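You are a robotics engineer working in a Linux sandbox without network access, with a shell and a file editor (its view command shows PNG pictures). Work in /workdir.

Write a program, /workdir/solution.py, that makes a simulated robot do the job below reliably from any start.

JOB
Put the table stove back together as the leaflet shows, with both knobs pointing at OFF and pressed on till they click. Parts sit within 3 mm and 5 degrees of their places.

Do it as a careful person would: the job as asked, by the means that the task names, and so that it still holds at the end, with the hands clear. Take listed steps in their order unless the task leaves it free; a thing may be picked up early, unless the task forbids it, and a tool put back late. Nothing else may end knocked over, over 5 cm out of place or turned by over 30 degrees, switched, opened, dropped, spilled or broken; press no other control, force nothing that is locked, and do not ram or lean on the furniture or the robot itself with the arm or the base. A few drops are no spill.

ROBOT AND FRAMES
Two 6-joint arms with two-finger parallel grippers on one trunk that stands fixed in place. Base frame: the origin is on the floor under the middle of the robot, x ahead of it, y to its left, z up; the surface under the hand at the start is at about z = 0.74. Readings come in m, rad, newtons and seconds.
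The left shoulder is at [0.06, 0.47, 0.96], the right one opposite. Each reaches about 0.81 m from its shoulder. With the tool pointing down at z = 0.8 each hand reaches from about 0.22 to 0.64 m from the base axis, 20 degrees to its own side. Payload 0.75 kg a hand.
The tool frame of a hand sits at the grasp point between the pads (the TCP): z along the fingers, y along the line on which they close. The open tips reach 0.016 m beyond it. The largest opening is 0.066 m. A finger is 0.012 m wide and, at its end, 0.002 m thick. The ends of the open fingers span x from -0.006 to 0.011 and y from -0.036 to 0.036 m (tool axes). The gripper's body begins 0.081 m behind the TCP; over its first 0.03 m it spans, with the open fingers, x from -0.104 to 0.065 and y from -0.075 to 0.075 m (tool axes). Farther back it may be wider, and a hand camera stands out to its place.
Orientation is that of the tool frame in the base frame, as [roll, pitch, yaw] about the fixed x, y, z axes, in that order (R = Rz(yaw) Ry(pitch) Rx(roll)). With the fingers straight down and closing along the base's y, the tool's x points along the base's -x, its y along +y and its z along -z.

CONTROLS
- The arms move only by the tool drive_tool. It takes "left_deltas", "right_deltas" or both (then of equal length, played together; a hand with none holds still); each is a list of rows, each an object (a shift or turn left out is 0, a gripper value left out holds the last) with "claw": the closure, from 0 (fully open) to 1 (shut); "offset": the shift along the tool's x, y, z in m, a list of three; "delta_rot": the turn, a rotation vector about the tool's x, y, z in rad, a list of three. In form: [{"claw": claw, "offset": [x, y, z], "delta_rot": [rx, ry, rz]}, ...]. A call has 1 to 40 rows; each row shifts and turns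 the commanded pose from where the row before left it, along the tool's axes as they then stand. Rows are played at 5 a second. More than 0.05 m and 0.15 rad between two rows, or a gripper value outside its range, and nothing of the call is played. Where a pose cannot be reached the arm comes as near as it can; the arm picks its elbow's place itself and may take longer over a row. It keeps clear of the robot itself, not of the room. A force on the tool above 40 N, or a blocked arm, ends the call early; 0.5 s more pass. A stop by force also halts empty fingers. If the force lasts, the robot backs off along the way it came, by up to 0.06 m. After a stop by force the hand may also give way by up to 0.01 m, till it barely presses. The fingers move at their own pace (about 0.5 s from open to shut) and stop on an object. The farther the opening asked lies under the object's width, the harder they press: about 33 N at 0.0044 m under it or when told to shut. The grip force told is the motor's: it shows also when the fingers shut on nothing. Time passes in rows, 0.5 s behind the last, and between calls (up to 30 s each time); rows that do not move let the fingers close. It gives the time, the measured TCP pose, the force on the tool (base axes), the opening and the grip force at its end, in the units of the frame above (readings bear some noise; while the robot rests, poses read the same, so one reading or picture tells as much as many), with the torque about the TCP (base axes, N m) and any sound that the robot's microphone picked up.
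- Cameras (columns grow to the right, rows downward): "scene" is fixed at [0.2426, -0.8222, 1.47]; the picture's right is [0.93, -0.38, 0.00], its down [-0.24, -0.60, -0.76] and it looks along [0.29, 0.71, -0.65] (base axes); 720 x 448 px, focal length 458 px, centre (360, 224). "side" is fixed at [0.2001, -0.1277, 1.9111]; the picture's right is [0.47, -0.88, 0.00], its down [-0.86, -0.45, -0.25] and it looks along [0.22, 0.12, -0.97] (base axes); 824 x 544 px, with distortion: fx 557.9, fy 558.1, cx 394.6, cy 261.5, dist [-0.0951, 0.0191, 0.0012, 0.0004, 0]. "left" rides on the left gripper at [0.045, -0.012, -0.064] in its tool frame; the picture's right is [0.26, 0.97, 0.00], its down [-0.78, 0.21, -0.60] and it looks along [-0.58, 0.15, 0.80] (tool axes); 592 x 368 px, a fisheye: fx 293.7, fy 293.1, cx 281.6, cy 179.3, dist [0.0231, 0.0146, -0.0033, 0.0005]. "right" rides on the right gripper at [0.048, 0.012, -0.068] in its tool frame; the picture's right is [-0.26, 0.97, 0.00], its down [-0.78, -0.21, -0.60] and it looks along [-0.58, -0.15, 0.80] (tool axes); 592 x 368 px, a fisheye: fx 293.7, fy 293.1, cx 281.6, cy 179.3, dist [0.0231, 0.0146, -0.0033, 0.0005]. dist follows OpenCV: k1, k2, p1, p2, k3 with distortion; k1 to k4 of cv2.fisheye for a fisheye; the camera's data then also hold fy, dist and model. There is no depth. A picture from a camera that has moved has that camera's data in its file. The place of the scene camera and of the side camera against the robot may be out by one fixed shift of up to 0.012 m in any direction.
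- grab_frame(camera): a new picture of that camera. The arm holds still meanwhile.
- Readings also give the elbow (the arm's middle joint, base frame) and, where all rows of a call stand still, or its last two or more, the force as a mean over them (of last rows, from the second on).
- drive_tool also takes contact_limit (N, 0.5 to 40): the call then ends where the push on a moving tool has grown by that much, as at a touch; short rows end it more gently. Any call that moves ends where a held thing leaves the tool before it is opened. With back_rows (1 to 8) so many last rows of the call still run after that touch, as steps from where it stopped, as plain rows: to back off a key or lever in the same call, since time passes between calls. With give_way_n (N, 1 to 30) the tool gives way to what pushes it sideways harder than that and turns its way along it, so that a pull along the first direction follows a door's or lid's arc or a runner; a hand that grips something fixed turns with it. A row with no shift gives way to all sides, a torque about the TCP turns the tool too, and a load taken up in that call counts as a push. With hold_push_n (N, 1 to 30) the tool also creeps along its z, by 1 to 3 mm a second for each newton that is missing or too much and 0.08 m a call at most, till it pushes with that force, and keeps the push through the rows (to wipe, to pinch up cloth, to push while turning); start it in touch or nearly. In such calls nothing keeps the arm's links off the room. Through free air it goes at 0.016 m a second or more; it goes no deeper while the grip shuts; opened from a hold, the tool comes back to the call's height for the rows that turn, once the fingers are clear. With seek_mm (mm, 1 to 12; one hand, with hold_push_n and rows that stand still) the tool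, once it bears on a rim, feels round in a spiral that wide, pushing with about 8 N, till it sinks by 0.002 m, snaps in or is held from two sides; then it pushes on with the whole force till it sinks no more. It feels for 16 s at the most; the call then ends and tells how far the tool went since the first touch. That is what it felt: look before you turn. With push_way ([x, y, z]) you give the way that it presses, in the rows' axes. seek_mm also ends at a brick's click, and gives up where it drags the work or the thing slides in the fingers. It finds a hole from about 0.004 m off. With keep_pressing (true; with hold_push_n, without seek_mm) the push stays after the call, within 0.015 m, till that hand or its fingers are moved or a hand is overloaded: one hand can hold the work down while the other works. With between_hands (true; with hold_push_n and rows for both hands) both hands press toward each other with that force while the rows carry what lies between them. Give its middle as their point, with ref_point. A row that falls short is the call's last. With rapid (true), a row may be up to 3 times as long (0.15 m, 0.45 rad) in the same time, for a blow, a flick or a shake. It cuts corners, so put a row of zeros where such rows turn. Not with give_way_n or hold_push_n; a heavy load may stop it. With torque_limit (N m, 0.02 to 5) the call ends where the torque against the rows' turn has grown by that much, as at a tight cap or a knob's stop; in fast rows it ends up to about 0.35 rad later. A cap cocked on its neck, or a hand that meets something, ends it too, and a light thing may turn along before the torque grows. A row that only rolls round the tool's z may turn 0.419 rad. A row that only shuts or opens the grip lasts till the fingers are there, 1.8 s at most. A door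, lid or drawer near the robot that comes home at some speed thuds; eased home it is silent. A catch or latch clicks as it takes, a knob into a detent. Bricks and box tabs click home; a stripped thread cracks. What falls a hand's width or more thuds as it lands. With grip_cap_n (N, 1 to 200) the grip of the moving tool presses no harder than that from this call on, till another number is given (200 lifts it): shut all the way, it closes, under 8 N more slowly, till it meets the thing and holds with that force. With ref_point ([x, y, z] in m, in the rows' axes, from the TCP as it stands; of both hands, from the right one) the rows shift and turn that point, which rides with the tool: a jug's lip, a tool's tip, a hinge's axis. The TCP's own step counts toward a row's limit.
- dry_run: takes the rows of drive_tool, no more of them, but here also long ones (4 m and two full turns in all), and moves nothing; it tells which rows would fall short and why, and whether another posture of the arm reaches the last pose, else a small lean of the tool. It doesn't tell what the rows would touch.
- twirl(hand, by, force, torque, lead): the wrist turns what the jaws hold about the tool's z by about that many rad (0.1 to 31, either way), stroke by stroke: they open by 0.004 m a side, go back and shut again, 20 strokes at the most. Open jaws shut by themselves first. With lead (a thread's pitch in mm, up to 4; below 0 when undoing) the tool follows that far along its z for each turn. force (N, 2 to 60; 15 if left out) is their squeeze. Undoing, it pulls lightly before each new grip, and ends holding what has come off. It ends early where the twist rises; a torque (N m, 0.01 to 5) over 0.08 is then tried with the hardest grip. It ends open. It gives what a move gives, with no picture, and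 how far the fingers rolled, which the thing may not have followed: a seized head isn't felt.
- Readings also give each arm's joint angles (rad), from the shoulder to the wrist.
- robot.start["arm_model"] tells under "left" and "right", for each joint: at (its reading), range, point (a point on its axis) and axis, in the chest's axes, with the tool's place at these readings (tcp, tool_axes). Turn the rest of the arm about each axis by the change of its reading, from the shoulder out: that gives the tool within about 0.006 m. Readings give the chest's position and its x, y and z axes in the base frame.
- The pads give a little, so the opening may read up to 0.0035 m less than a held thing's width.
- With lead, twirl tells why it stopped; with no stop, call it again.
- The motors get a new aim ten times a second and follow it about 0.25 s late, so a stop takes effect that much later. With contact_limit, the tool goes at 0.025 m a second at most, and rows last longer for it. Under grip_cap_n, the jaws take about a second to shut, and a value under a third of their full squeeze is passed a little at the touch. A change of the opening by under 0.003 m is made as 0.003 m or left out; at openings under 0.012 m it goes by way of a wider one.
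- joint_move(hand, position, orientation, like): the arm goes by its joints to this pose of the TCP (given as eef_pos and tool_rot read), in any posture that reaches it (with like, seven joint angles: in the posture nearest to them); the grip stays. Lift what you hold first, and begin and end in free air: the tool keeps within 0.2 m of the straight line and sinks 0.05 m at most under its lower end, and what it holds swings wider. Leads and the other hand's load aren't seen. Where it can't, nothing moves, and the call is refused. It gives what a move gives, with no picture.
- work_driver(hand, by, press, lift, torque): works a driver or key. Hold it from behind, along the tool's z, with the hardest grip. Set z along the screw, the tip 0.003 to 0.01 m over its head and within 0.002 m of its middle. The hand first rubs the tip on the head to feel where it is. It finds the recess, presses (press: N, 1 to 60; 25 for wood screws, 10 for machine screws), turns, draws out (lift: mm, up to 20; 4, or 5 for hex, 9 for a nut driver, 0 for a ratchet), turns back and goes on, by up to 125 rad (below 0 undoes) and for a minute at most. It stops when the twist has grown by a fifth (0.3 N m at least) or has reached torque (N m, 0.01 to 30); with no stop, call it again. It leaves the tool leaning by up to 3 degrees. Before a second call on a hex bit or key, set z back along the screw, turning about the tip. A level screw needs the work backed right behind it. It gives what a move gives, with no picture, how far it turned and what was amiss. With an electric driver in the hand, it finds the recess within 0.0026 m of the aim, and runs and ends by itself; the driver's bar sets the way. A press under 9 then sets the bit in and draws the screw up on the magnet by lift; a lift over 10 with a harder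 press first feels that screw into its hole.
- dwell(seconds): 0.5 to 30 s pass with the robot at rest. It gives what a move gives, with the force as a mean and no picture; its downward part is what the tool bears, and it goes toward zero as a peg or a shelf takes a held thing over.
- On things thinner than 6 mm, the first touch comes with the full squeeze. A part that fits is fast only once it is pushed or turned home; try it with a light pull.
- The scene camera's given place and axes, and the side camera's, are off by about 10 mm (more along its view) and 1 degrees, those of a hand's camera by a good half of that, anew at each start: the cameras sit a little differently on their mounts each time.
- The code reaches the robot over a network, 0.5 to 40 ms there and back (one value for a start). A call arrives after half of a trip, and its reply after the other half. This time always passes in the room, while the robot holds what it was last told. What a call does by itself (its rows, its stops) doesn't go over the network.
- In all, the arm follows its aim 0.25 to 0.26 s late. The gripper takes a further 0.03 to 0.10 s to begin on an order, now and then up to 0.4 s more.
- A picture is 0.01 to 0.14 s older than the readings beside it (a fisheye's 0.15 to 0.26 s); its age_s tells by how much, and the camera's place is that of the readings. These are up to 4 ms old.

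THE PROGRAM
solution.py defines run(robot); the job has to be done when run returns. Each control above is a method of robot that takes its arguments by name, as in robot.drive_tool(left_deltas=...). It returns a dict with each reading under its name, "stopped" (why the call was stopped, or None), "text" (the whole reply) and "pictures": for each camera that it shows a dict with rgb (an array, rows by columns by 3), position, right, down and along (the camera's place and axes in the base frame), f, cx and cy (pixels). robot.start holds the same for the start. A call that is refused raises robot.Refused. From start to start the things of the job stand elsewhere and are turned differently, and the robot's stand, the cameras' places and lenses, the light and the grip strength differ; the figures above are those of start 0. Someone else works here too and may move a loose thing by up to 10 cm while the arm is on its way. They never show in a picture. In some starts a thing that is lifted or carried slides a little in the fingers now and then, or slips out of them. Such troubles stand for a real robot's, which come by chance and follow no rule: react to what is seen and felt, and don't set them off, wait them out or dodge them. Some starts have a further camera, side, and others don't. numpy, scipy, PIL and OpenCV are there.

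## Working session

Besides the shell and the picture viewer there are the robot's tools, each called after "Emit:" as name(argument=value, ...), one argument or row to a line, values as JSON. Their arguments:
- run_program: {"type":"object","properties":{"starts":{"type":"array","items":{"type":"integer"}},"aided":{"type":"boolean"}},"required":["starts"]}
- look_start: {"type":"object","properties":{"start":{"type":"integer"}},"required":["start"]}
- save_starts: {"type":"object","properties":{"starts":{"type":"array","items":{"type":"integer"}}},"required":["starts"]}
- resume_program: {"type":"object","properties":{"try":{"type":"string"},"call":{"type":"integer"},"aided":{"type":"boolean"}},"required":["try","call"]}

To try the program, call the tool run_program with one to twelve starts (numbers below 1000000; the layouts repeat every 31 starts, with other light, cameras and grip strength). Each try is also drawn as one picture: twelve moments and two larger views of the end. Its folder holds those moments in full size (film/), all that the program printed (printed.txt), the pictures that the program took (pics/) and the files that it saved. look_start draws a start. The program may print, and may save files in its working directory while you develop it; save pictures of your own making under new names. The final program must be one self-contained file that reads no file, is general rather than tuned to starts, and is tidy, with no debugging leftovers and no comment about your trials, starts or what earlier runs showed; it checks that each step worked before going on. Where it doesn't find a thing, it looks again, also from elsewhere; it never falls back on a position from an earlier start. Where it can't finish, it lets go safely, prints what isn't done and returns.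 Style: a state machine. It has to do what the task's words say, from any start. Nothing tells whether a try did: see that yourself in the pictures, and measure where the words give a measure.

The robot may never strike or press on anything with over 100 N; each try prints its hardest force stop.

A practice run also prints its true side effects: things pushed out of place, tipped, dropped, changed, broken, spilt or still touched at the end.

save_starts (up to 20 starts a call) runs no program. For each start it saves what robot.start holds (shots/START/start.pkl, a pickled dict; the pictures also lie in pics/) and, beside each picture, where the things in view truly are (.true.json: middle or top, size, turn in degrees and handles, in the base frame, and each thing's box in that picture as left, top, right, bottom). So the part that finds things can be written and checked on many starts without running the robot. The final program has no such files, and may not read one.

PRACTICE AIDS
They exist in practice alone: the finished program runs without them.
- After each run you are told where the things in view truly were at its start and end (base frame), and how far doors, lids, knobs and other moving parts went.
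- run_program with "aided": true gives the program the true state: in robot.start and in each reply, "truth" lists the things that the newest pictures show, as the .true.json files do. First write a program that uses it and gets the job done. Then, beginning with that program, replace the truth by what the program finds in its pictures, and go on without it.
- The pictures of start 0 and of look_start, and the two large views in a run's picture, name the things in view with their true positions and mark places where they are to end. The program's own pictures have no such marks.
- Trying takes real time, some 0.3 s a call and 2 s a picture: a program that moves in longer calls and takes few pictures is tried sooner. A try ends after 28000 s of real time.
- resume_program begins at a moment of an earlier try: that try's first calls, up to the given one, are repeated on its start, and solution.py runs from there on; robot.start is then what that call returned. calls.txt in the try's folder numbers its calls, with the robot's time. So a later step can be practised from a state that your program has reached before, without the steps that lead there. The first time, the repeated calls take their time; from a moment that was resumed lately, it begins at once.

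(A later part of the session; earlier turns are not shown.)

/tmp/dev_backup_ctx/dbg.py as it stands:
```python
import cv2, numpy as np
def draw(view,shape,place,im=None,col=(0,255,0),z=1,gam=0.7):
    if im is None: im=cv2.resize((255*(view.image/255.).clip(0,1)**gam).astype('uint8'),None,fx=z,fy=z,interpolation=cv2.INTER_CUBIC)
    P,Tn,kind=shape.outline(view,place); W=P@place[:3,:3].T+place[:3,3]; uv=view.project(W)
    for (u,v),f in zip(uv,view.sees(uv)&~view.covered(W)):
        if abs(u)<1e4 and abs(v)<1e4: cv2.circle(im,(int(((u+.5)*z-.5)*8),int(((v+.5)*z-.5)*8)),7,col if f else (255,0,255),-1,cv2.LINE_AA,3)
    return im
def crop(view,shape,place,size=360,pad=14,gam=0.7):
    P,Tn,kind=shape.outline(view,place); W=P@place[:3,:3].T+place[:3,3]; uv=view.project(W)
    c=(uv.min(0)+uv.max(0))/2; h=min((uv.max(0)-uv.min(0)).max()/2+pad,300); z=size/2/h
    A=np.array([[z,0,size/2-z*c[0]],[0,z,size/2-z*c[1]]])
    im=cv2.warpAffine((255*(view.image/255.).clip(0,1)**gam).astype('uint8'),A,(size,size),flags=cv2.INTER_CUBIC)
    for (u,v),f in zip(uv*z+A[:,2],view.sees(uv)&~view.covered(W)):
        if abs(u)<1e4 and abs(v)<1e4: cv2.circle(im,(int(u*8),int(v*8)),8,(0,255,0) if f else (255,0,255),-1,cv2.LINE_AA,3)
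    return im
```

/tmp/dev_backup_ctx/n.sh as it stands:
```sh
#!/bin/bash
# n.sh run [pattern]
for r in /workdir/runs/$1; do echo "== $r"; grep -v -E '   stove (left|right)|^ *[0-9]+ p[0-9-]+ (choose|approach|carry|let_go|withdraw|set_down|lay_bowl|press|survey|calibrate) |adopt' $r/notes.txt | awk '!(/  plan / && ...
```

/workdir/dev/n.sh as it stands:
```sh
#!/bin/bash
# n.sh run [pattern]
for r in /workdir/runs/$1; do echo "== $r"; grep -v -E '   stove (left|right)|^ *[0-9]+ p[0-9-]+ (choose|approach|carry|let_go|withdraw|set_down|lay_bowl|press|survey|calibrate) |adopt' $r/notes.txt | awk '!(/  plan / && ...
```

View /workdir/runs/075_start213/film.png

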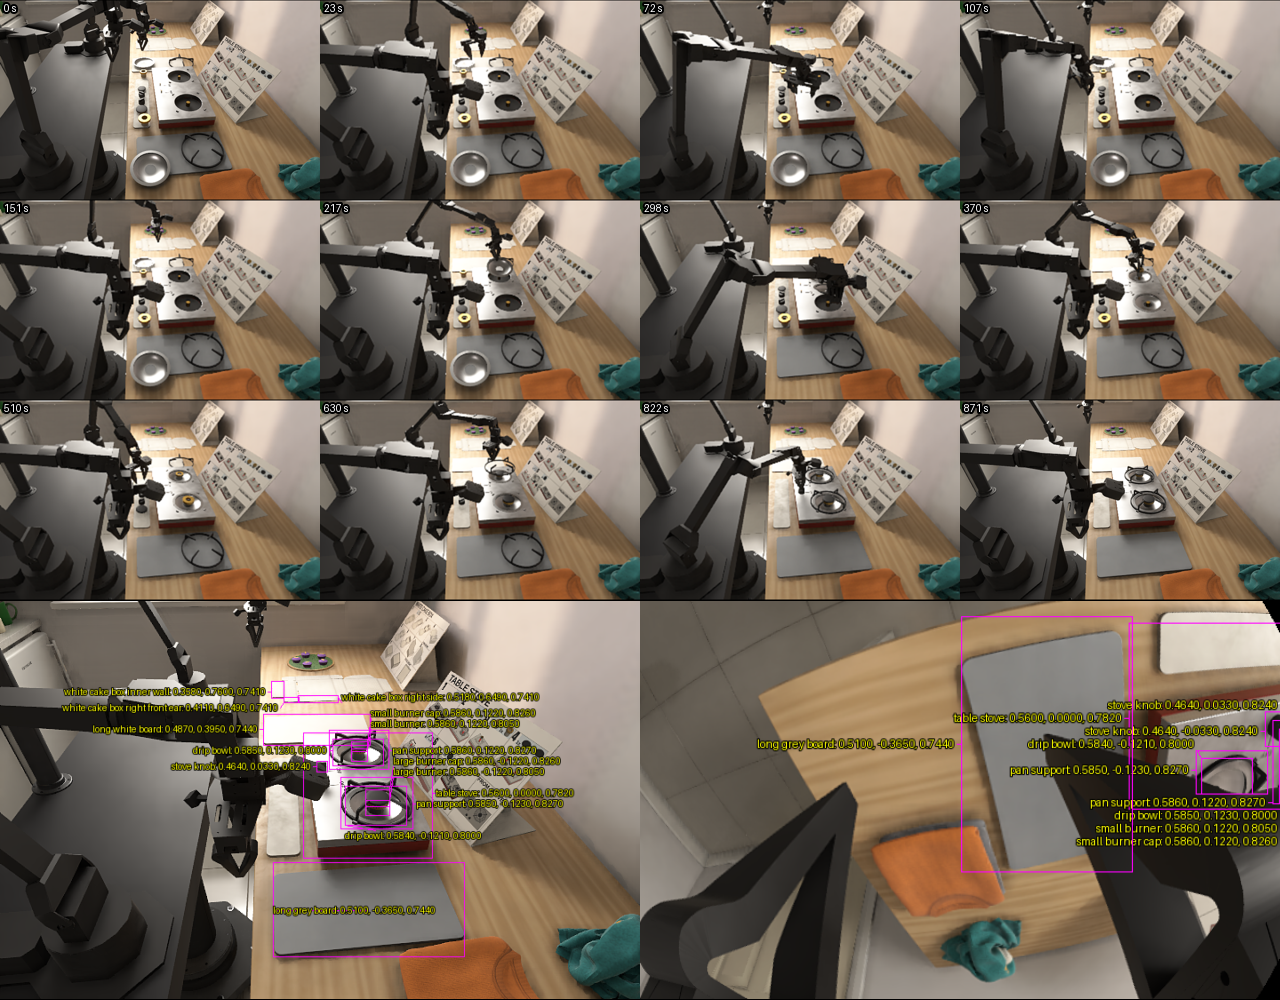

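```bash
cd /workdir/dev; cat p6_room.py
```

```text
# ---------------------------------------------------------------------------
# The room: what stands where, and ways for the hands that keep clear of it
# ---------------------------------------------------------------------------

BODY_POINTS = np.array([(x, y, z) for z in (-81, -111) for x in np.linspace(-104, 65, 8)
                        for y in np.linspace(-75, 75, 7) if z == -81 or abs(y) == 75 or x in (-104, 65)]
                       + [(x, y, z) for x, z in ((38, -72), (58, -57)) for y in (-25, 0, 25)]
                       + [(45 * math.cos(k), 45 * math.sin(k), z) for z in (-155, -200) for k in range(6)]) * MM
GAZE_START, GAZE = np.array([0.0475, 0, -0.0675]), unit(np.array([-0.5, 0, 0.87]))
BACK = pose([0, 0, -0.022])
SHUT_TIPS = np.concatenate([finger_corners(0, side, np.arange(16, 0, -0.25) * MM).reshape(-1, 3) for side in (1, -1)])
# Ways through the air, low ones first: the least height, and the wrist's reach halfway (None: by the hand's home)
WAYS = [*itertools.product((0, 0.85, 0.86, 0.875, 0.89, 0.905, 0.92, 0.96, 1.0), (0.7, 0.53, 0.45)),
        (0.92, None), (1.0, None), (1.05, None)]
# Free spots on the left half of the stove: to stand a lying part up, and to turn an upturned one over
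STANDS, TURNING_STANDS = [(-0.1, 0.19), (-0.1, 0.125)], [(-0.072, 0.17), (-0.072, 0.125)]


def finger_points(opening):
    depths = np.array([16, 10, 3, -5, -14, -24, -36, -50, -64]) * MM
    return np.concatenate([finger_corners(opening, side, depths).reshape(-1, 3) for side in (1, -1)])


def hand_points(opening):
    return np.vstack([BODY_POINTS, finger_points(opening)])


def carried(tools, points):
    """The points as each of the tool poses carries them."""
    return points @ tools[..., :3, :3].swapaxes(-1, -2) + tools[..., None, :3, 3]


def distance_to(frame, points, low, high, radius=None):
    """How far the points are from a box, or from a cylinder between two heights; below 0 inside it."""
    local = apply(inverse(frame), points)
    if radius is None:
        beyond = np.maximum(np.array(low) - local, local - np.array(high))
    else:
        beyond = np.stack([np.hypot(local[..., 0], local[..., 1]) - radius,
                           np.maximum(low - local[..., 2], local[..., 2] - high)], -1)
    return np.linalg.norm(np.maximum(beyond, 0), axis=-1) + np.minimum(beyond.max(-1), 0)


def room_in_bowl(points):
    """How far points in a seated bowl's frame are from its floor, its wall and the jet in its middle."""
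    (floor, narrow), (height, wide), _ = BOWL_WALL
    slope = math.atan2(height - floor, wide - narrow)
    above, out = points[..., 2] - floor, np.hypot(points[..., 0], points[..., 1])
    return np.min([above, above * math.cos(slope) - (out - narrow) * math.sin(slope), out - 0.01], 0)


def shortage(value, wanted, least):
    """A cost: 0 from the wanted value on, 1 at the least that will do, and very high below that."""
    share = np.maximum(wanted - value, 0) / (wanted - least)
    return share ** 2 + 100 * np.maximum(share - 1, 0)


def pokes(arm, point):
    """Tool poses that bring the lowest corner of the shut fingers to the point."""
    x, y, _ = point - SHOULDERS[arm.name]
    tools = np.array([pose(axes=tool_axes(math.atan2(y, x) + heading, lean))
                      for heading in span(45 * DEG, 15 * DEG) for lean in np.arange(0, 56, 5) * DEG])
    tips = carried(tools, SHUT_TIPS)
    tools[:, :3, 3] = point - tips[range(len(tools)), tips[..., 2].argmin(1)]
    return tools


def driven_to(tools, seat, way):
    """How far along the way, from its seat, the shut fingers inside a bowl make it stand at least."""
    points = carried(tools, SHUT_TIPS) - seat[:3, 3]
    radii = np.interp(points[..., 2], *BOWL_WALL.T, right=1)
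    return (points @ way - np.sqrt(np.maximum(radii ** 2 - (points @ np.cross(UP, way)) ** 2, 0))).max(-1)


class Plan:
    """The arm for a part, its tool in the part's frame, and that frame where it is taken and where it goes."""

    def __init__(self, cost, arm, kind, grasp, start, goal, final):
        self.cost, self.arm = cost, arm
        self.take, self.hold, self.give = kind.takes[grasp], kind.holds[grasp], kind.gives[grasp]
        self.start, self.goal, self.final = start, goal, final
        self.mouth = STOVE_Z + kind.mouth if final else goal[2, 3]


class Room:
    def __init__(self):
        self.stove, self.stove_known = pose([0.58, 0, STOVE_Z]), False
        self.parts = parts_in_order()

    def move_stove(self, stove):
        """The stove stands elsewhere now, and the parts in their seats with it."""
        for part in self.parts:
            if part.seated:
                part.place = stove @ inverse(self.stove) @ part.place
        self.stove = stove

    def gaps(self, points, ignored=None, into_wells=False):
        """How far sets of points stay from the stove, its leaflet, the robot's deck and the parts."""
        half = apply(inverse(self.stove), points)
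        half[..., 1] = abs(half[..., 1])
        from_well = half - np.array([*WELLS['left'], 0]) * MM
        hollow = room_in_bowl(from_well - BOWL.seat * UP) if into_wells else -math.inf
        gaps = [np.maximum(distance_to(self.stove, points, (-0.131, -0.236, -0.1), (0.131, 0.236, 0)), hollow),
                distance_to(self.stove, points, (0.16, -0.23, -0.1), (0.5, 0.23, 0.2)),
                distance_to(pose(np.array([*LUG, 0]) * MM), abs(from_well), 0, 0.007, 0.008),
                distance_to(pose(np.array([*SPINDLES['left'], 0]) * MM), half, 0, 0.016, 0.004),
                distance_to(pose(), points, (-1, -1, 0), (0.18, 1, 0.835))]
        for part in self.parts:
            if part.place is not None and part is not ignored:
                gap = distance_to(part.place, points, 0, part.kind.height, part.kind.radius)
                gaps.append(np.maximum(gap, hollow) if part.kind is BOWL and part.seated else gap)
        return np.min([gap.min(-1) for gap in gaps], 0)

    def clearance(self, points, ignored=None):
        """The same with the boards, and with what may lie on the table beyond them."""
        beyond = abs(apply(inverse(self.stove), points)[..., 1]) - 0.52
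        floor = BOARD_Z + np.clip(beyond, 0, 0.045)
        return np.minimum(self.gaps(points, ignored), (points[..., 2] - floor).min(-1))

    def gaze(self, arm, aim, heading, lean, distance):
        """A safe pose near the wished one from which the hand's camera looks at the aim."""
        turns, leans = span(60 * DEG, 15 * DEG), np.arange(-10, 61, 5) * DEG
        wishes = np.array(list(itertools.product(turns, leans, (0, 0.03, 0.07))))
        tools = np.array([pose(aim, tool_axes(heading + turn, tilt)) @ pose(-GAZE_START - (distance + farther) * GAZE)
                          for turn, tilt, farther in wishes])
        costs = (abs(wishes - [0, lean, 0]) @ [1, 2, 5] + 3 * shortage(arm.freedom(tools), 0.25, 0.03)
                 + 3 * shortage(self.clearance(carried(tools, hand_points(FULL_OPENING))), 0.045, 0.025))
        return tools[costs.argmin()] if costs.min() < 8 else None

    def route(self, arm, target, load):
        """The joint angles to pass on the first of the ways to the target that keeps hand and load clear."""
        points = np.vstack([hand_points(arm.opening), load])
        ends = np.array([arm.tool, target])
        at_ends = self.clearance(carried(ends, points))
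        best, most = None, 0.002
        for height, reach in WAYS:
            first, last = (arm.drawn_in(shifted(end, max(height - end[2, 3], 0) * UP), max(norm(arm.wrist(end)), 0.595))
                           for end in ends)
            halfway = arm.tool_at(arm.joints_for(np.array([first, last])).mean(0))
            if reach is None:
                middle = [arm.home]
            else:
                middle = [arm.drawn_in(halfway, reach)] if norm(arm.wrist(halfway)) > reach else []
            stops = np.clip(arm.joints_for(np.array([first, *middle, last, target])), JOINT_LOW, JOINT_HIGH)
            tools = np.array([arm.tool_at(a + share * (b - a)) for a, b in zip([arm.joints, *stops], stops)
                              for share in np.linspace(0, 1, 2 + int(abs(b - a).max() / 0.04))])
            from_ends = np.linalg.norm(tools[:, None, :3, 3] - ends[:, :3, 3], axis=2)
            unavoidable = (at_ends - 0.003 + 0.25 * from_ends).min(1)
            rooms = self.clearance(carried(tools, points))
            room = rooms[rooms < unavoidable].min(initial=0.02)
            if room >= 0.02:
                return stops
            if room > most:
                best, most = stops, room + 0.002
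        return best

    def hand_cost(self, arm, tools, part):
        """How awkward the tool poses are for the arm, and how near its body comes to things."""
        joints = arm.joints_for(tools)
        return (shortage(arm.freedom(tools), 0.4, 0.0) + shortage(arm.freedom(tools @ BACK), 0.3, 0.0)
                + shortage(arm.freedom(pose(0.025 * UP) @ tools), 0.1, 0.0)
                + 0.1 * abs(joints[..., 3]) + 0.04 * abs(joints[..., 5])
                + shortage(self.clearance(carried(tools, BODY_POINTS), part), 0.03, 0.002))

    def take_cost(self, arm, part, starts):
        """The cost of each grasp on the part, for each of the frames by which it may be taken."""
        kind = part.kind
        tools = starts @ kind.takes[:, None]
        fingers = carried(tools, finger_points(kind.opening))
        floor = apply(part.place, kind.hull)[:, 2].min()
        return (self.hand_cost(arm, tools, part) + shortage(self.gaps(fingers, part, True), 0.012, -0.002)
                + shortage(fingers[..., 2].min(-1) - floor, 0.002, -0.001) + 2 * starts[:, 2, 1] ** 2)

    def way_out(self, part):
        """The first shift of a part in hand: up, and, where it has fallen into a bowl, from under the burner's head."""
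        for burner in self.parts:
            if burner.seated and burner.kind.family == 'burner' and part.kind is not SUPPORT:
                apart = (apply(part.place, part.kind.middle) - burner.place[:3, 3]) * [1, 1, 0]
                under = burner.kind.radius + part.kind.radius + 0.003 - norm(apart)
                if 0 < under < 0.02:
                    return 0.012 * UP + under * unit(apart)
        return 0.012 * UP

    def push(self, arm, part, offset):
        """The way in which to push a bowl that is so far off its seat, and the tool's pose at the end of the push."""
        seat, pushes = part.seat(self.stove), []
        for turn in span(45 * DEG, 15 * DEG):
            way = rot_z(turn) @ unit(-offset)
            tools = pokes(arm, seat[:3, 3] + 0.055 * way + 0.014 * UP)
            tools[:, :3, 3] -= driven_to(tools, seat, way)[:, None] * way
            costs = (self.hand_cost(arm, tools, part) + shortage(arm.freedom(pose(-0.012 * way) @ tools), 0.1, 0.0)
                     + 4 * turn ** 2 + 700 * abs(driven_to(pose(0.001 * UP) @ tools, seat, way)))
            pushes.append((costs.min(), way, tools[costs.argmin()]))
        cost, way, tool = min(pushes, key=lambda push: push[0])
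        note(f'  push cost {cost:.1f} lean {tilt_of(-tool)/DEG:.0f} way', way[:2] * 10)  #dbg
        return (way, tool) if cost < 8 else None

    def goals(self, part):
        """The frames in which the part may be set down, with their costs: its seat, or a free spot on the stove."""
        seats = part.seat(self.stove) @ (TURNS_BETWEEN_LUGS if part.kind is BOWL else part.kind.turns)
        goals = [(seats, 0, True)]
        if part.kind in BURNERS.values():
            goals += [(seats @ pose(rise * UP), 100 * rise, True) for rise in (0.009, 0.017)]
        if part.kind in CAPS.values():
            goals += [(seats @ pose(tilt * part.kind.radius * UP, rot_y(-tilt)), 15 * tilt, True)
                      for tilt in (5 * DEG, 10 * DEG)]
        if tilt_of(part.start()) > (38 if part.kind in CAPS.values() else 120) * DEG:
            goals = self.stands(part, TURNING_STANDS, [math.pi], 4)
            for tilt in part.kind.righted:
                goals += self.stands(part, TURNING_STANDS, [tilt, -tilt], tilt)
        elif tilt_of(part.start()) > 35 * DEG:
            goals += self.stands(part, STANDS, [0], 0.5)
        return goals

    def stands(self, part, spots, tilts, cost):
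        """The free spots on the part's side of the stove as goals, at which it is tilted in one of these ways.

        A burner on its side is hard to take again if its head points away from the arm."""
        kind, goals = part.kind, []
        for x, y in spots:
            stand = self.stove @ pose([x, y if part.side == 'left' else -y, 0])
            if self.gaps(apply(stand, kind.hull) + 0.03 * UP, part) > 0.02:
                frames = np.concatenate([stand @ ALL_TURNS @ kind.resting(np.zeros(3), rot_y(tilt)) for tilt in tilts])
                outward = unit((stand[:3, 3] - SHOULDERS[part.side]) * [1, 1, 0])
                away = np.maximum(frames[:, :3, 2] @ outward, 0) * (kind.family == 'burner')
                goals.append((frames, cost + 3 * (0.19 - y) + 4 * away ** 2, False))
        return goals

    def plan(self, arms, part, near=None):
        """The best way to take the part and set it down: unlike those that failed, and with a tool pose like near."""
        kind, plans = part.kind, []
        starts = part.start() @ kind.turns

        def unlike(tool):
            return np.linalg.norm((starts @ kind.takes[:, None] - tool)[..., :3, :3], axis=(2, 3))

        liking = (sum(np.maximum(1 - unlike(tool), 0) for _, tool in part.failures[-3:])
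                  + (0 if near is None else 0.3 * unlike(near)))
        for arm in arms:
            takes = self.take_cost(arm, part, starts) + (0 if arm.name == part.side else 0.3)
            for goals, extra, final in self.goals(part) if takes.min() < 5 else ():
                gives = self.hand_cost(arm, goals @ kind.gives[:, None], part) + extra
                costs = takes + (kind.costs * (1 if final else 0.3) + gives.min(1))[:, None]
                costs = np.where(costs < 13, costs + liking, math.inf)
                k, turn = np.unravel_index(costs.argmin(), costs.shape)
                plans.append(Plan(costs[k, turn], arm, kind, k, starts[turn], goals[gives[k].argmin()], final))
        return min((plan for plan in plans if plan.cost < math.inf), key=lambda plan: plan.cost, default=None)
```

```bash
cd /workdir/dev; ./n.sh '074_start46' | awk '$1>="p31" && $1<="p54" && length($1)==3' | cut -c1-260 | head -40; echo; ./n.sh '074_start35' | awk '$1>="p68" && $1<="p96" && length($1)==3' | cut -c1-220 | head -30
```

```text
p31 load w 5.1 34N q0.97/77 [-5.8 -1.4 0.1 -4.8 -2.4] TRUE [0.2 0.9 0.3] tilt 28 yaw 4 z -23
p31 DROP right drip bowl share 0.58 at [-33.5 -248.8 66.4]
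p31 FELL [([29.0, 118.0, -8.0], 0), ([-52.0, -272.0, -2.0], 20)]
p31 TROUBLE test drop
p31 recover right drip bowl
p31 find right drip bowl
p47 find right drip bowl
p49 NO PLAN
p49 find right drip bowl
p51 NO PLAN
p51 find right drip bowl
p53 NO PLAN
p53 LOST right drip bowl
p53 plan left cost 1.04 lean 35>45 final True
p54 pre left small burner s0.77 q0.90/76 at [-257.5 241.6 -49.1] tilt 80 moved [-1. -1.3 -1.]
p54 plan left cost 1.06 lean 35>45 final True
p54 take left small burner
p54 closed 43.9 33 [-0.9 -0.3 -0.7]

p68 load w 57.3 12N q0.85/50 [0.5 -0.5 0.5 -3.2 -7.6] TRUE [-0.2 0.2 0.5] tilt 1 yaw 0 z -16
p68 DROP right large cap share 0.31 at [-163.2 -99.4 49.9]
p68 !! right None thud
p68 FELL [([-240.0, -84.0, -56.0], 167)]
p68 TROUBLE test drop
p68 recover right large cap
p68 find right large cap
p70 plan right cost 0.69 lean 6>35 final True
p71 spigot 9.12
p71 pre right large cap s0.33 q0.44/21 at [-236.6 -89.8 -49.8] tilt 161 moved [1.6 -1.9 12.3]
p71 find right large cap
p73 plan right cost 0.26 lean 18>5 final True
p74 spigot 10.29
p74 pre right large cap s0.76 q0.98/51 at [-240.4 -88.1 -54.6] tilt 167 moved [-1.7 -0. 7.8]
p74 plan right cost 2.84 lean 7>88 final False
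p75 pre right large cap s0.73 q0.96/46 at [-240. -87.9 -53.8] tilt 173 moved [0.4 0.2 0.8]
p75 plan right cost 2.64 lean 40>68 final False
p76 pre right large cap s0.19 q0.46/24 at [-239.7 -90.8 -57.3] tilt 167 moved [0.2 -3. -3.5]
p76 find right large cap
p78 plan right cost 0.26 lean 19>5 final True
p79 spigot 9.34
p79 pre right large cap s0.76 q0.98/51 at [-240.9 -88. -54.9] tilt 167 moved [-2.2 0.2 7.4]
p79 plan right cost 2.84 lean 7>88 final False
p80 pre right large cap s0.76 q1.00/48 at [-240.1 -88.1 -54.2] tilt 173 moved [0.8 -0.1 0.7]
p80 plan right cost 2.85 lean 35>73 final False
p81 pre right large cap s0.52 q0.67/35 at [-240.8 -88.1 -54.9] tilt 167 moved [-0.7 0. -0.7]
p81 plan right cost 3.16 lean 15>88 final False
p82 pre right large cap s0.71 q0.94/45 at [-239.6 -87.6 -53.8] tilt 174 moved [1.2 0.5 1.1]
p82 find right large cap
p84 plan right cost 0.27 lean 18>5 final True
```

```bash
cd /workdir/dev; ./n.sh '074_start35' | awk '$1>="p84" && $1<="p96" && length($1)==3' | cut -c1-200 | head -30; grep -E 'p(3[1-9]|4[0-9]|5[0-3]) ' /workdir/runs/074_start46/notes.txt | grep adopt | cut -c1-200; ls /workdir/runs/074_start46/*.png; cat /tmp/w.py
```

```text
p84 plan right cost 0.27 lean 18>5 final True
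p85 spigot 9.15
p85 pre right large cap s0.78 q1.00/52 at [-241. -88. -54.8] tilt 168 moved [-2.3 0. 7.5]
p85 plan right cost 2.84 lean 8>88 final False
p86 pre right large cap s0.75 q0.98/47 at [-240. -88. -54.2] tilt 173 moved [1. 0. 0.5]
p86 plan right cost 3.13 lean 13>88 final False
p86 take right large cap
p86 closed 56.8 29 [0.5 -0.6 0.7]
p87 load w 57.0 13N q1.00/40 [1.2 -0.1 0.2 0.8 -9.6] TRUE [-1. 0.5 -1.7] tilt 167 yaw 2 z -25
p88 load w 56.8 28N q0.95/38 [0.5 0.1 -0.4 -0.7 -6.6] TRUE [0.9 2.7 0.1] tilt 67 yaw 90 z 38
p88 stove q0.50/4 [0.1 0. 0.6]
p88 check_stove right large cap
p91 stove now [0.1 -0.1 -0.1 -0. 0. -1.6]
p92 load w 56.5 28N q0.97/38 [1.6 0.3 0.4 0.7 -2.2] TRUE [0. 2.1 -0.8] tilt 68 yaw 88 z 36
p92 stove q0.67/6 [0.1 -0. 0.7]
p92 down [-0.5 -0.2 -0.3] (0.6,-0.1,1.4)F2
p92 rest [0.6 -0.1 1.4]
p93 spigot 2.53
p93 stove q0.56/10 [0. -0.2 0.5]
p93 after q0.13/5 [-6.3 -12.1 -3.6] tilt 108.0 yaw 89.8 TRUE [3. -27. -20.7] tilt 0 yaw 79 z 0
p93 check_stove right large cap
p96 stove now [0.4 0.8 0. 0. -0. 8.]
p96 LOST right large cap
p96 plan left cost 0.27 lean 15>20 final True
  432 p49   adopt right drip bowl s0.51 q0.56/87 at [ 156.5 -143.5    8.8] tilt 4
  450 p51   adopt right drip bowl s0.51 q0.56/87 at [ 147.9 -154.5    9.5] tilt 7
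  468 p53   adopt right drip bowl s0.51 q0.56/88 at [ 152.8 -151.4    7.3] tilt 5
/workdir/runs/074_start46/drop_1.png
/workdir/runs/074_start46/drop_10.png
/workdir/runs/074_start46/drop_2.png
/workdir/runs/074_start46/drop_3.png
/workdir/runs/074_start46/drop_4.png
/workdir/runs/074_start46/drop_5.png
/workdir/runs/074_start46/drop_6.png
/workdir/runs/074_start46/drop_7.png
/workdir/runs/074_start46/drop_8.png
/workdir/runs/074_start46/drop_9.png
/workdir/runs/074_start46/film.png
import sys,glob,cv2,numpy as np
fs=sorted(glob.glob(f'/workdir/runs/{sys.argv[1]}/pics/*.png')); ims=[]
for i in map(int,sys.argv[2:]):
    im=cv2.imread(fs[i]); cv2.putText(im,f'{i} '+fs[i].split('/')[-1],(5,20),0,.6,(0,255,0),2); ims.append(cv2.resize(im,(592,368)))
while len(ims)%2: ims.append(0*ims[0])
cv2.imwrite('/tmp/a.png',np.vstack([np.hstack(ims[i:i+2]) for i in range(0,len(ims),2)]))
```

```bash
cd /workdir/dev; cat p7_find.py
```

```text
# ---------------------------------------------------------------------------
# Finding the stove, and the arms' errors from pictures of it
# ---------------------------------------------------------------------------

def search_stove(view, shape, guess, reach, turn):
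    """The best fit of the stove within that reach and turn of a guess."""
    step = max(0.005, reach / 30)
    places = grid(guess, span(reach, step), span(reach, step), yaws=span(turn, 2.5 * DEG))
    outline = [column[::2] for column in shape.outline(view, guess)]
    starts = peaks(places, view.scan(outline, places, 4), 5, 0.012)
    fits = [fit([view], shape, place, 0.03, 0.07, (16, 12, 9, 7, 5, 3, 2, 2)) for place in starts]
    return max(fits, key=lambda found: found.met, default=Fit(guess))


def level_stove(views, shape, guesses):
    """The level stove, near one of the guesses, that suits the views best."""
    fits = [fit(views, shape, pose([*guess[:2, 3], STOVE_Z], rot_z(yaw_of(guess))), (0.01, 0.01, 0.0002),
                (0.0002, 0.0002, 0.03), (8, 6, 4, 3, 2)) for guess in guesses]
    best = max(fits, key=lambda found: found.met * (found.quality > 0.55))
    return best.place if best.quality > 0.55 else guesses[0]


def calibrate(arms, sightings, stove):
    """Sets the arms' errors so that all sightings (arm, joints, stove from the camera, its information)
    agree on one level stove, and gives that stove."""
    size = len(ERROR_SIZES)
    state = np.concatenate([arm.errors for arm in arms] + [stove[:2, 3], [yaw_of(stove)]])
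    stiffness = np.concatenate([1 / ERROR_SIZES ** 2 for _ in arms] + [np.zeros(3)])

    def adopt(values):
        for k, arm in enumerate(arms):
            arm.set_errors(values[k * size:(k + 1) * size])
        place = pose([*values[-3:-1], STOVE_Z], rot_z(values[-1]))
        return place, np.array([difference(place, arm.tool_at(joints) @ arm.mount @ seen)
                                for arm, joints, seen, _ in sightings])

    floor = np.diag([0.0004 ** 2] * 3 + [0.001 ** 2] * 3)
    weights = np.array([np.linalg.inv(0.5 * np.linalg.inv(sighting[3] + np.eye(6)) + floor) for sighting in sightings])
    trust = np.ones(len(sightings))
    for _ in range(5):
        misses = adopt(state)[1]
        gains = np.stack([adopt(state + 1e-6 * e)[1] - misses for e in np.eye(len(state))], -1) / 1e-6
        weighted = gains.swapaxes(1, 2) @ weights * trust[:, None, None]
        state = state - np.linalg.solve((weighted @ gains).sum(0) + np.diag(stiffness + 1e-6),
                                        (weighted @ misses[..., None]).sum(0)[:, 0] + stiffness * state)
        stove, misses = adopt(state)
        squares = np.einsum('ni,nij,nj->n', misses, weights, misses)
        trust = 1 / (1 + squares / 40)
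    return stove


# ---------------------------------------------------------------------------
# Finding the parts
# ---------------------------------------------------------------------------

def likely_places(views, shape, guesses, reach, step, rises=(0,)):
    """Places round the guesses, with their quick scores in the views."""
    places, scores = [], []
    for guess in guesses:
        places.append(grid(guess, span(reach, step), span(reach, step), rises))
        scores.append(np.zeros(len(places[-1])))
        for view in views:
            blur = min(max(round(0.6 * step * view.focal[0] / norm(guess[:3, 3] - view.camera[:3, 3])), 1.5), 4)
            outline = shape.outline(view, guess)
            outline = [column[::1 + len(column) // 70] for column in outline]
            scores[-1] += np.maximum(view.scan(outline, places[-1], blur), 0) * view.tint(shape, places[-1])
    return np.concatenate(places), np.concatenate(scores)


def best_fit(views, shape, guesses, reach, step, rises=(0,), shift=0.004, turn=0.08):
    """The best fit of the shape within that reach of one of the guesses."""
    places, scores = likely_places(views, shape, guesses, reach, step, rises)
    each = len(places) // len(guesses)
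    tops = [first + scores[first:first + each].argmax() for first in range(0, len(places), each)]
    tops = tops[:1] + sorted(tops[1:], key=lambda k: -scores[k])[:3]
    starts = list(places[tops]) + peaks(places, scores, 3, 2 * step)[1:]
    tilt = min(turn, shape.most_tilt)
    fits = [fit(views, shape, start, shift, (tilt, tilt, turn), (7, 5, 4, 3, 2, 2)) for start in starts]
    for found in fits:
        found.score *= np.mean([view.tint(shape, found.place[None]) for view in views])
    strains = [8 * abs(found.place[2, 3] - start[2, 3]) + 0.2 * norm(found.place[:3, 2] - start[:3, 2])
               for found, start in zip(fits, starts)]
    return fits[np.argmax([found.score - strain for found, strain in zip(fits, strains)])]


def ground(stove, point):
    """The spot under a point, on the stove or else between table and board."""
    x, y, _ = apply(inverse(stove), point)
    return np.array([*point[:2], STOVE_Z if abs(x) < 0.13 and abs(y) < 0.235 else (TABLE_Z + BOARD_Z) / 2])


def over_well(stove, point):
    return any(norm(apply(inverse(stove), point)[:2] - np.array(well) * MM) < 0.06 for well in WELLS.values())


def at_bare_well(views, stove, place):
    """Whether the place is at a well that shows its dark rim, which a bowl there would hide."""
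    wells = [stove @ pose([x * MM, y * MM, 0]) for x, y in WELLS.values()]
    return any(norm((place - well)[:2, 3]) < 0.04 and fit(views, well_shape(), well, 0.0015, 0.004).quality > 0.85
               for well in wells)


def seeing(views, kind, place):
    """The views that show most of a part at that place, the nearest first."""
    hull = apply(place, kind.hull)
    distances = [norm(view.camera[:3, 3] - place[:3, 3]) for view in views]
    return [views[k] for k in np.argsort(distances)
            if distances[k] < 0.42 and views[k].sees(views[k].project(hull)).mean() > 0.5][:3]


def sightings(views, kind, stove):
    """The fits of a kind of part on and round the stove, wherever the views may show one."""
    tile, found = 0.06, []
    spots = [ground(stove, place[:3, 3]) for place in grid(stove, span(0.6, tile), span(0.6, tile))]
    spots = [spot for spot in spots if min(norm((spot - shoulder)[:2]) for shoulder in SHOULDERS.values()) < 0.82
             and 0.18 < spot[0] and abs(apply(inverse(stove), spot)[1]) < 0.62]
    for view in views:
        guesses = [pose(spot) for spot in spots if seeing([view], kind, pose(spot))]
        if not guesses:
            continue
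        for seed in peaks(*likely_places([view], kind.shape, guesses, tile / 2, 0.004), 3, 1.2 * kind.radius):
            if all(norm((seed[:3, 3] - other.place[:3, 3])[:2]) > 0.012 or other.score < 0.6 for other in found):
                postures, around = kind.postures(seed[:3, 3]), 0.021 if len(kind.tilts) > 1 else 0.009
                first = best_fit([view], kind.shape, postures, around, 0.003, turn=0.15)
                if first.score > 0.4 and (kind.family != 'cap' or view.faces(first.place) > 0.3):
                    found.append(closer_fit(seeing(views, kind, first.place) or [view], kind, stove, first.place))
    return found


def closer_fit(views, kind, stove, guess):
    """The best fit of a part close to a guess, resting in whichever way."""
    spot, upturned = ground(stove, apply(guess, kind.middle)), kind.family == 'cap' and tilt_of(guess) > 90 * DEG
    guesses = [guess] + ([kind.resting(spot, rot_y(math.pi))] if upturned else kind.postures(spot))
    found = best_fit(views, kind.shape, guesses, 0.008, 0.002, (-0.003, 0.003), 0.005, 0.12)
    if kind is SUPPORT:
        turned = [found.place @ pose(axes=rot_z(yaw)) for yaw in np.arange(0, kind.repeat, 2 * DEG)]
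        found = max(found, best_fit(views, kind.shape, turned, 0, 0.002), key=lambda found: found.score)
    return found


def convinces(view, kind, found):
    """Whether the fit in a close view can be trusted. A knob has to show its pointer."""
    return found.score > 0.33 and found.quality > 0.5 and (
        kind is not KNOB or fit([view], pointer_shape(), found.place, 0.0005, 0.01, (2,)).met > 8)


def leaning_fit(views, kind, stove, point):
    """The best fit of a leaning part: a cap anywhere near the point, a wide part at the stove's side next to it."""
    if kind.family == 'cap':
        headings, tilts, reach = np.arange(0, 360, 30) * DEG, np.array([15, 45, 60, 75]) * DEG, 0.1
    else:
        x, y, _ = apply(inverse(stove), point)
        point = apply(stove, [x, math.copysign(0.27, y), 0])
        headings = yaw_of(stove) + np.concatenate([way * DEG + span(45 * DEG, 15 * DEG) for way in (-90, 90)])
        tilts, reach = np.arange(15, 56, 5) * DEG, 0.04
    guesses = kind.postures(ground(stove, point), list(itertools.product(headings, tilts)))
    guesses = [guess for guess in guesses if max(view.faces(guess) for view in views) > 0.3]
    return closer_fit(views, kind, stove, best_fit(views, kind.shape, guesses, reach, 0.004, turn=0.15).place)


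def fit_in_bowl(views, kind, stove):
    """The best fit of a cap that lies in a bowl beside the burner, by the edges that it shows either way up.

    The bowl mirrors it, so its rim need not be darker than what is behind it."""
    guesses = []
    for well, heading in itertools.product(WELLS.values(), np.arange(0, 360, 10) * DEG):
        floor = apply(stove, [*np.array(well) * MM, BOWL.seat + BOWL_WALL[0, 0]])
        guesses += kind.postures(floor - (kind.radius + 0.017) * rot_z(heading)[:, 0], [(heading, 16 * DEG)])
    found = best_fit(views, cap_shape(kind.radius / MM, ANY), guesses @ CAP_OVER, 0.004, 0.002, (-0.003, 0), 0.002)
    found.place = found.place @ CAP_OVER
    return found


def side_up(view, kind, found):
    """The fit, but upside down for a cap that shows the rim of its spigot: a sharp edge on much of a circle."""
    if kind.family != 'cap' or tilt_of(found.place) > 90 * DEG:
        return found
    over, spokes = found.place @ CAP_OVER, np.array([rot_z(k * math.pi / 48)[:, 0] for k in range(96)])
    face = np.zeros(view.clear.shape, np.uint8)
    border = view.project(apply(over, (kind.radius - 0.0025) * spokes + 0.0065 * UP))
    cv2.fillConvexPoly(face, np.rint(border).astype(np.int32), 1)
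    shades = np.where(face & view.clear, np.log(view.image.mean(-1) + 10), np.nan).astype(np.float32)
    across = span(2, 0.5)
    rings = (11.7 + across[:, None, None]) * MM * spokes
    pixels = view.project(carried(grid(over, span(0.004, 0.0005), span(0.004, 0.0005)), rings.reshape(-1, 3)))
    arcs = cv2.remap(shades, pixels.astype(np.float32), None, cv2.INTER_LINEAR).reshape(-1, len(across), 12, 8).mean(-1)
    smooth = np.vander(across, 3)
    sharpness = np.nan_to_num((arcs - smooth @ np.linalg.pinv(smooth) @ arcs).std(1))
    note(f'  spigot {np.sort(sharpness)[:, 7].max() * 100:.2f}')  #dbg
    return fit([view], kind.shape, over, 0.002, 0.05, (3, 2)) if np.sort(sharpness)[:, 7].max() > 0.02 else found


def fit_in_hand(view, kind, tool, held):
    """The best fit of a held part, which may have slid down, swung or shifted along the pads since it was seen."""
    expected, best, most = tool @ inverse(held), None, -math.inf
    swings, turn = ((0,), 0.015) if kind.family in ('cap', 'knob') else ((0, -8, 8, -18, 18), 0.035)
    droops, shift, doubt = ((0, -5, 5), 0.002, 5) if kind is BOWL else ((0,), 0.0013, 10)
    asides = {BOWL: (0, -5, 5, -10, 10), KNOB: (0, -4, 4)}.get(kind, (0,))
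    for slide, swung, droop, aside in itertools.product((0, 3, 6, 10), swings, droops, asides):
        slip = pose(PAD + [aside * MM, 0, 0], rot_x(droop * DEG) @ rot_y(swung * DEG)) @ pose(-PAD)
        start = shifted(tool @ slip @ inverse(held), -slide * MM * UP)
        found = fit([view], kind.shape, start, shift, turn, (7, 5, 3, 2))
        step = difference(expected @ pose(kind.middle), found.place @ pose(kind.middle))
        worth = found.score - doubt * norm(step[:3]) - 0.25 * norm(step[3:5])
        if worth > most:
            best, most = found, worth
    return best


def bowl_offset(view, part, stove):
    """How far a bowl in its well is from the jet's axis, or None where the view does not show both."""
    def near(shape, place, rise, turn):
        return max((fit([view], shape, start, (0.003, 0.003, rise), turn, (5, 4, 3, 2, 2))
                    for start in grid(place, span(0.002, 0.002), span(0.002, 0.002))), key=lambda found: found.met)

    bowl = near(BOWL.shape, part.seat(stove), 0.0015, 0.002)
    jet = near(jet_shape(part.side), pose(bowl.place[:3, 3] - BOWL.seat * UP), 1e-5, 1e-5)
    note(f'  bowl q{bowl.quality:.2f}/{bowl.met} jet q{jet.quality:.2f}/{jet.met}', (bowl.place[:3, 3] - jet.place[:3, 3])[:2] * 1000, (jet.place[:3, 3] + BOWL.seat * UP - part.seat(stove)[:3, 3]) * 1000, true_of(JOB[0], view, BOWL, part.seat(stove))); keep(view, BOWL, bowl.place, 'bowl')  #dbg
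    if bowl.quality > 0.5 and jet.quality > 0.5 and jet.met > 7:
        return (bowl.place[:3, 3] - jet.place[:3, 3]) * [1, 1, 0]
    return None


def overlap(kind, place, other):
    """Whether a part of that kind at that place would stand where another part stands."""
    if other.place is None or other.seated and kind.family != other.kind.family:
        return False
    apart = norm((apply(place, kind.middle) - apply(other.place, other.kind.middle))[:2])
    if SUPPORT in (kind, other.kind) and min(kind.radius, other.kind.radius) < 0.04:
        return False
    return apart < 0.7 * (kind.radius + other.kind.radius)
```

View /workdir/runs/074_start46/drop_2.png

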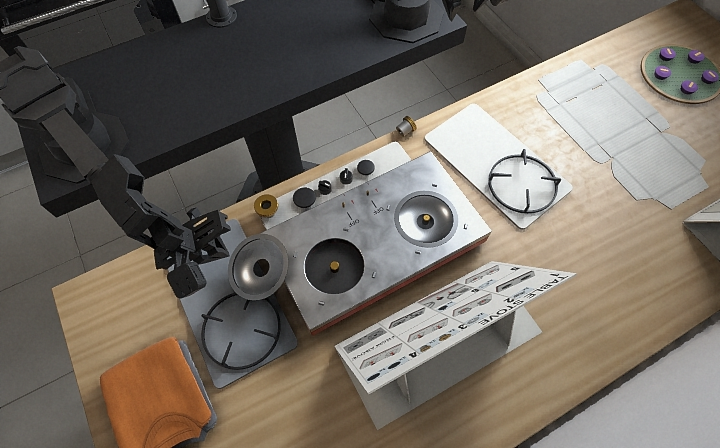

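```bash
cd /workdir/dev; python /tmp/w.py 074_start46 31 32 33 34; cat t_lib.py; cat hooks.py | head -80
```

```text
import sys,pickle,time,os
for f in ('p1_geom','p2_shape','p3_view','p4_things','p5_arm','p6_room','p7_find'): exec(open(f'/workdir/dev/{f}.py').read())
sys.path.insert(0,'/workdir'); sys.path.insert(0,'/workdir/dev'); os.chdir('/workdir')
from summ2 import truth
from sheet import sheet
from dbg import draw,crop
np.set_printoptions(suppress=True,precision=1,linewidth=170)
NAMES={'drip bowl':'drip bowl','small burner':'small burner','large burner':'large burner','small cap':'small burner cap','large cap':'large burner cap','pan support':'pan support','knob':'stove knob'}
def survey(s):
    d=pickle.load(open(f'runs/011_start{s}/survey.pkl','rb')); views=[]
    for n in ('left','right'):
        a=Arm.__new__(Arm); a.name=n; e,a.mount,a.told_mount=d['arms'][n]; a.set_errors(e)
        for p,o in d['raw'][n][6:]: a.opening=o; views.append(a.view_of({'pictures':{n:p}}))
    return views,d['stove']
class FakeArm(Arm):
    def __init__(s,n,e=None):
        s.name=n; s.set_errors(np.zeros(17) if e is None else e); s.home=pose([0.3,SHOULDERS[n][1],1.03],tool_axes(0)); s.joints=s.joints_for(s.home); s.opening=.066
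def true_place(t,kind,way=None):
    yaw=(t['yaw']+90)*DEG; ax=rot_z(yaw)
    if t['tilt']: ax=rot_z(yaw if way is None else way)@rot_y(t['tilt']*DEG)@(rot_z(yaw-way) if way is not None else np.eye(3))
    return pose(np.array(t['centre'])-ax@kind.middle,ax)
def true_room(s,way=None):
    T=truth(s); r=Room(); st=[t for t in T if t['name']=='table stove'][0]; r.stove=pose([*st['centre'][:2],STOVE_Z],rot_z((st['yaw']+90)*DEG))
    for p in r.parts:
        t=max((t for t in T if t['name']==NAMES[p.kind.name]),key=lambda t:t['centre'][1]*(1 if p.side=='left' else -1)); p.place=true_place(t,p.kind,way)
    return r
def lean_of(T): return math.acos(-T[2,2])/DEG
import glob
KINDS={k.name:k for k in (BOWL,*BURNERS.values(),*CAPS.values(),SUPPORT,KNOB)}
def load(run):
    d=f'/workdir/runs/{run}'; return pickle.load(open(d+'/log.pkl','rb'))
def getview(L,i):
    e=L['pics'][i]; p=dict(e['pic']); p['rgb']=cv2.imdecode(p['rgb'],1); v=View(p,e['opening']); v.camera=e['camera']; v.mask_fingers(e['mount']); v.tool=e['camera']@inverse(e['mount']); v.index=i; return v
def true_parts(L,i):
    """(kind, place, tilt) in the program's frame for the things in picture i (tilt direction unknown)"""
    T=L['pics'][i]['truth'] or []; st=[t for e in L['pics'] if e['truth'] for t in e['truth'] if t['name']=='table stove'][0]
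    W=L['stove']@inverse(pose([st['centre'][0]+.0005,st['centre'][1],STOVE_Z],rot_z((st['yaw']+90)*DEG))); inv={v:k for k,v in NAMES.items()}
    return [(KINDS[inv[t['name']]],apply(W,t['centre']),t) for t in T if t['name'] in inv]


import pickle, time
np.set_printoptions(suppress=True, precision=1, linewidth=200)
LOG = dict(lines=[], pics=[], keeps=[]); JOB = []
NAMES = {'small cap': 'small burner cap', 'large cap': 'large burner cap', 'knob': 'stove knob'}
def note(*a, quiet=False):
    t = JOB[0].arms[0].reply['time'] if JOB else 0
    if JOB: t = max(x.reply['time'] for x in JOB[0].arms)
    LOG['lines'].append(f'{t:5.0f} p{len(LOG["pics"])-1} ' + ' '.join(str(x) for x in a))
def keep(view, kind, place, tag):
    LOG['keeps'].append(dict(pic=view.index, kind=getattr(kind, 'name', 'stove'), place=place, tag=tag, camera=view.camera))
def note_fit(job, part, found, tag):
    c = apply(inverse(job.room.stove) @ found.place, part.kind.middle) * 1000
    o = f'  {tag} {part} s{found.score:.2f} q{found.quality:.2f}/{found.met} at {c} tilt {tilt_of(found.place)/DEG:.0f}'
    if part.place is not None and tag != 'adopt': o += f' moved {(apply(found.place, part.kind.middle) - apply(part.place, part.kind.middle))*1000}'
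    note(o); LOG['keeps'].append(dict(pic=len(LOG['pics'])-1, kind=part.kind.name, place=found.place, tag=tag))
def true_of(job, view, kind, near):
    T = LOG['pics'][view.index]['truth']
    if not T: return ''
    st = [t for t in T if t['name'] == 'table stove']
    if st: LOG['true_stove'] = pose([*st[0]['centre'][:2], STOVE_Z], rot_z((st[0]['yaw'] + 90) * DEG))
    if 'true_stove' not in LOG: return ''
    S = LOG['true_stove']; c = apply(inverse(job.room.stove) @ near, kind.middle)
    ts = [t for t in T if t['name'] == NAMES.get(kind.name, kind.name)]
    if not ts: return ' TRUE none'
    t = min(ts, key=lambda t: norm(apply(inverse(S), t['centre']) - c))
    return f" TRUE {(apply(inverse(S), t['centre']) - c) * 1000} tilt {t['tilt']} yaw {wrap((t['yaw'] + 90) * DEG - yaw_of(S)) / DEG:.0f} z {(t['foot_top_z'][0] - STOVE_Z) * 1000:.0f}"
def note_after(job, view, found):
    k = job.part.kind; g = job.plan.goal; S = inverse(job.room.stove)
    off = (apply(S @ found.place, k.height * UP) - apply(S @ (job.part.seat(job.room.stove) if job.plan.final else g), k.height * UP)) * 1000
    note(f'  after q{found.quality:.2f}/{found.met} {off} tilt {tilt_of(found.place)/DEG:.1f} yaw {yaw_of(S @ found.place)/DEG:.1f}' + true_of(job, view, k, job.part.seat(job.room.stove) if job.plan.final else g))
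    keep(view, k, found.place, 'after')
_view_of = Arm.view_of
def view_of(self, reply):
    v = _view_of(self, reply); v.index = len(LOG['pics'])
    p = dict(reply['pictures'][self.name]); p['rgb'] = cv2.imencode('.png', p['rgb'])[1]
    LOG['pics'].append(dict(pic=p, arm=self.name, opening=self.opening, camera=v.camera, mount=self.mount, joints=v.joints, stove=JOB[0].room.stove if JOB else None, truth=reply.get('truth')))
    return v
Arm.view_of = view_of
_read = Arm.read
def read(self, reply):
    _read(self, reply)
    if 'left the tool' in str(reply.get('stopped')): note('  SLIP', JOB[0].part, apply(inverse(JOB[0].room.stove) @ self.tool, PAD) * 1000, 'z', self.tool[:3, 2] * 10, f'w {self.opening*1000:.1f}')
    if reply.get('stopped') or reply.get('heard'): note('  !!', self.name, reply.get('stopped'), reply.get('heard'))
Arm.read = read
def run(robot):
    job = Job(robot); JOB.append(job); t0 = time.process_time()
    try:
        job.run()
    finally:
        LOG['stove'] = job.room.stove; LOG['arms'] = {a.name: (a.errors, a.mount, a.told_mount) for a in job.arms}
        LOG['parts'] = [(str(p), p.place, p.seated, p.tries) for p in job.room.parts]
        open('notes.txt', 'w').write('\n'.join(LOG['lines']) + '\n'); pickle.dump(LOG, open('log.pkl', 'wb'))
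        print('tries', [p.tries for p in job.room.parts], f'cpu {time.process_time()-t0:.0f}')
```

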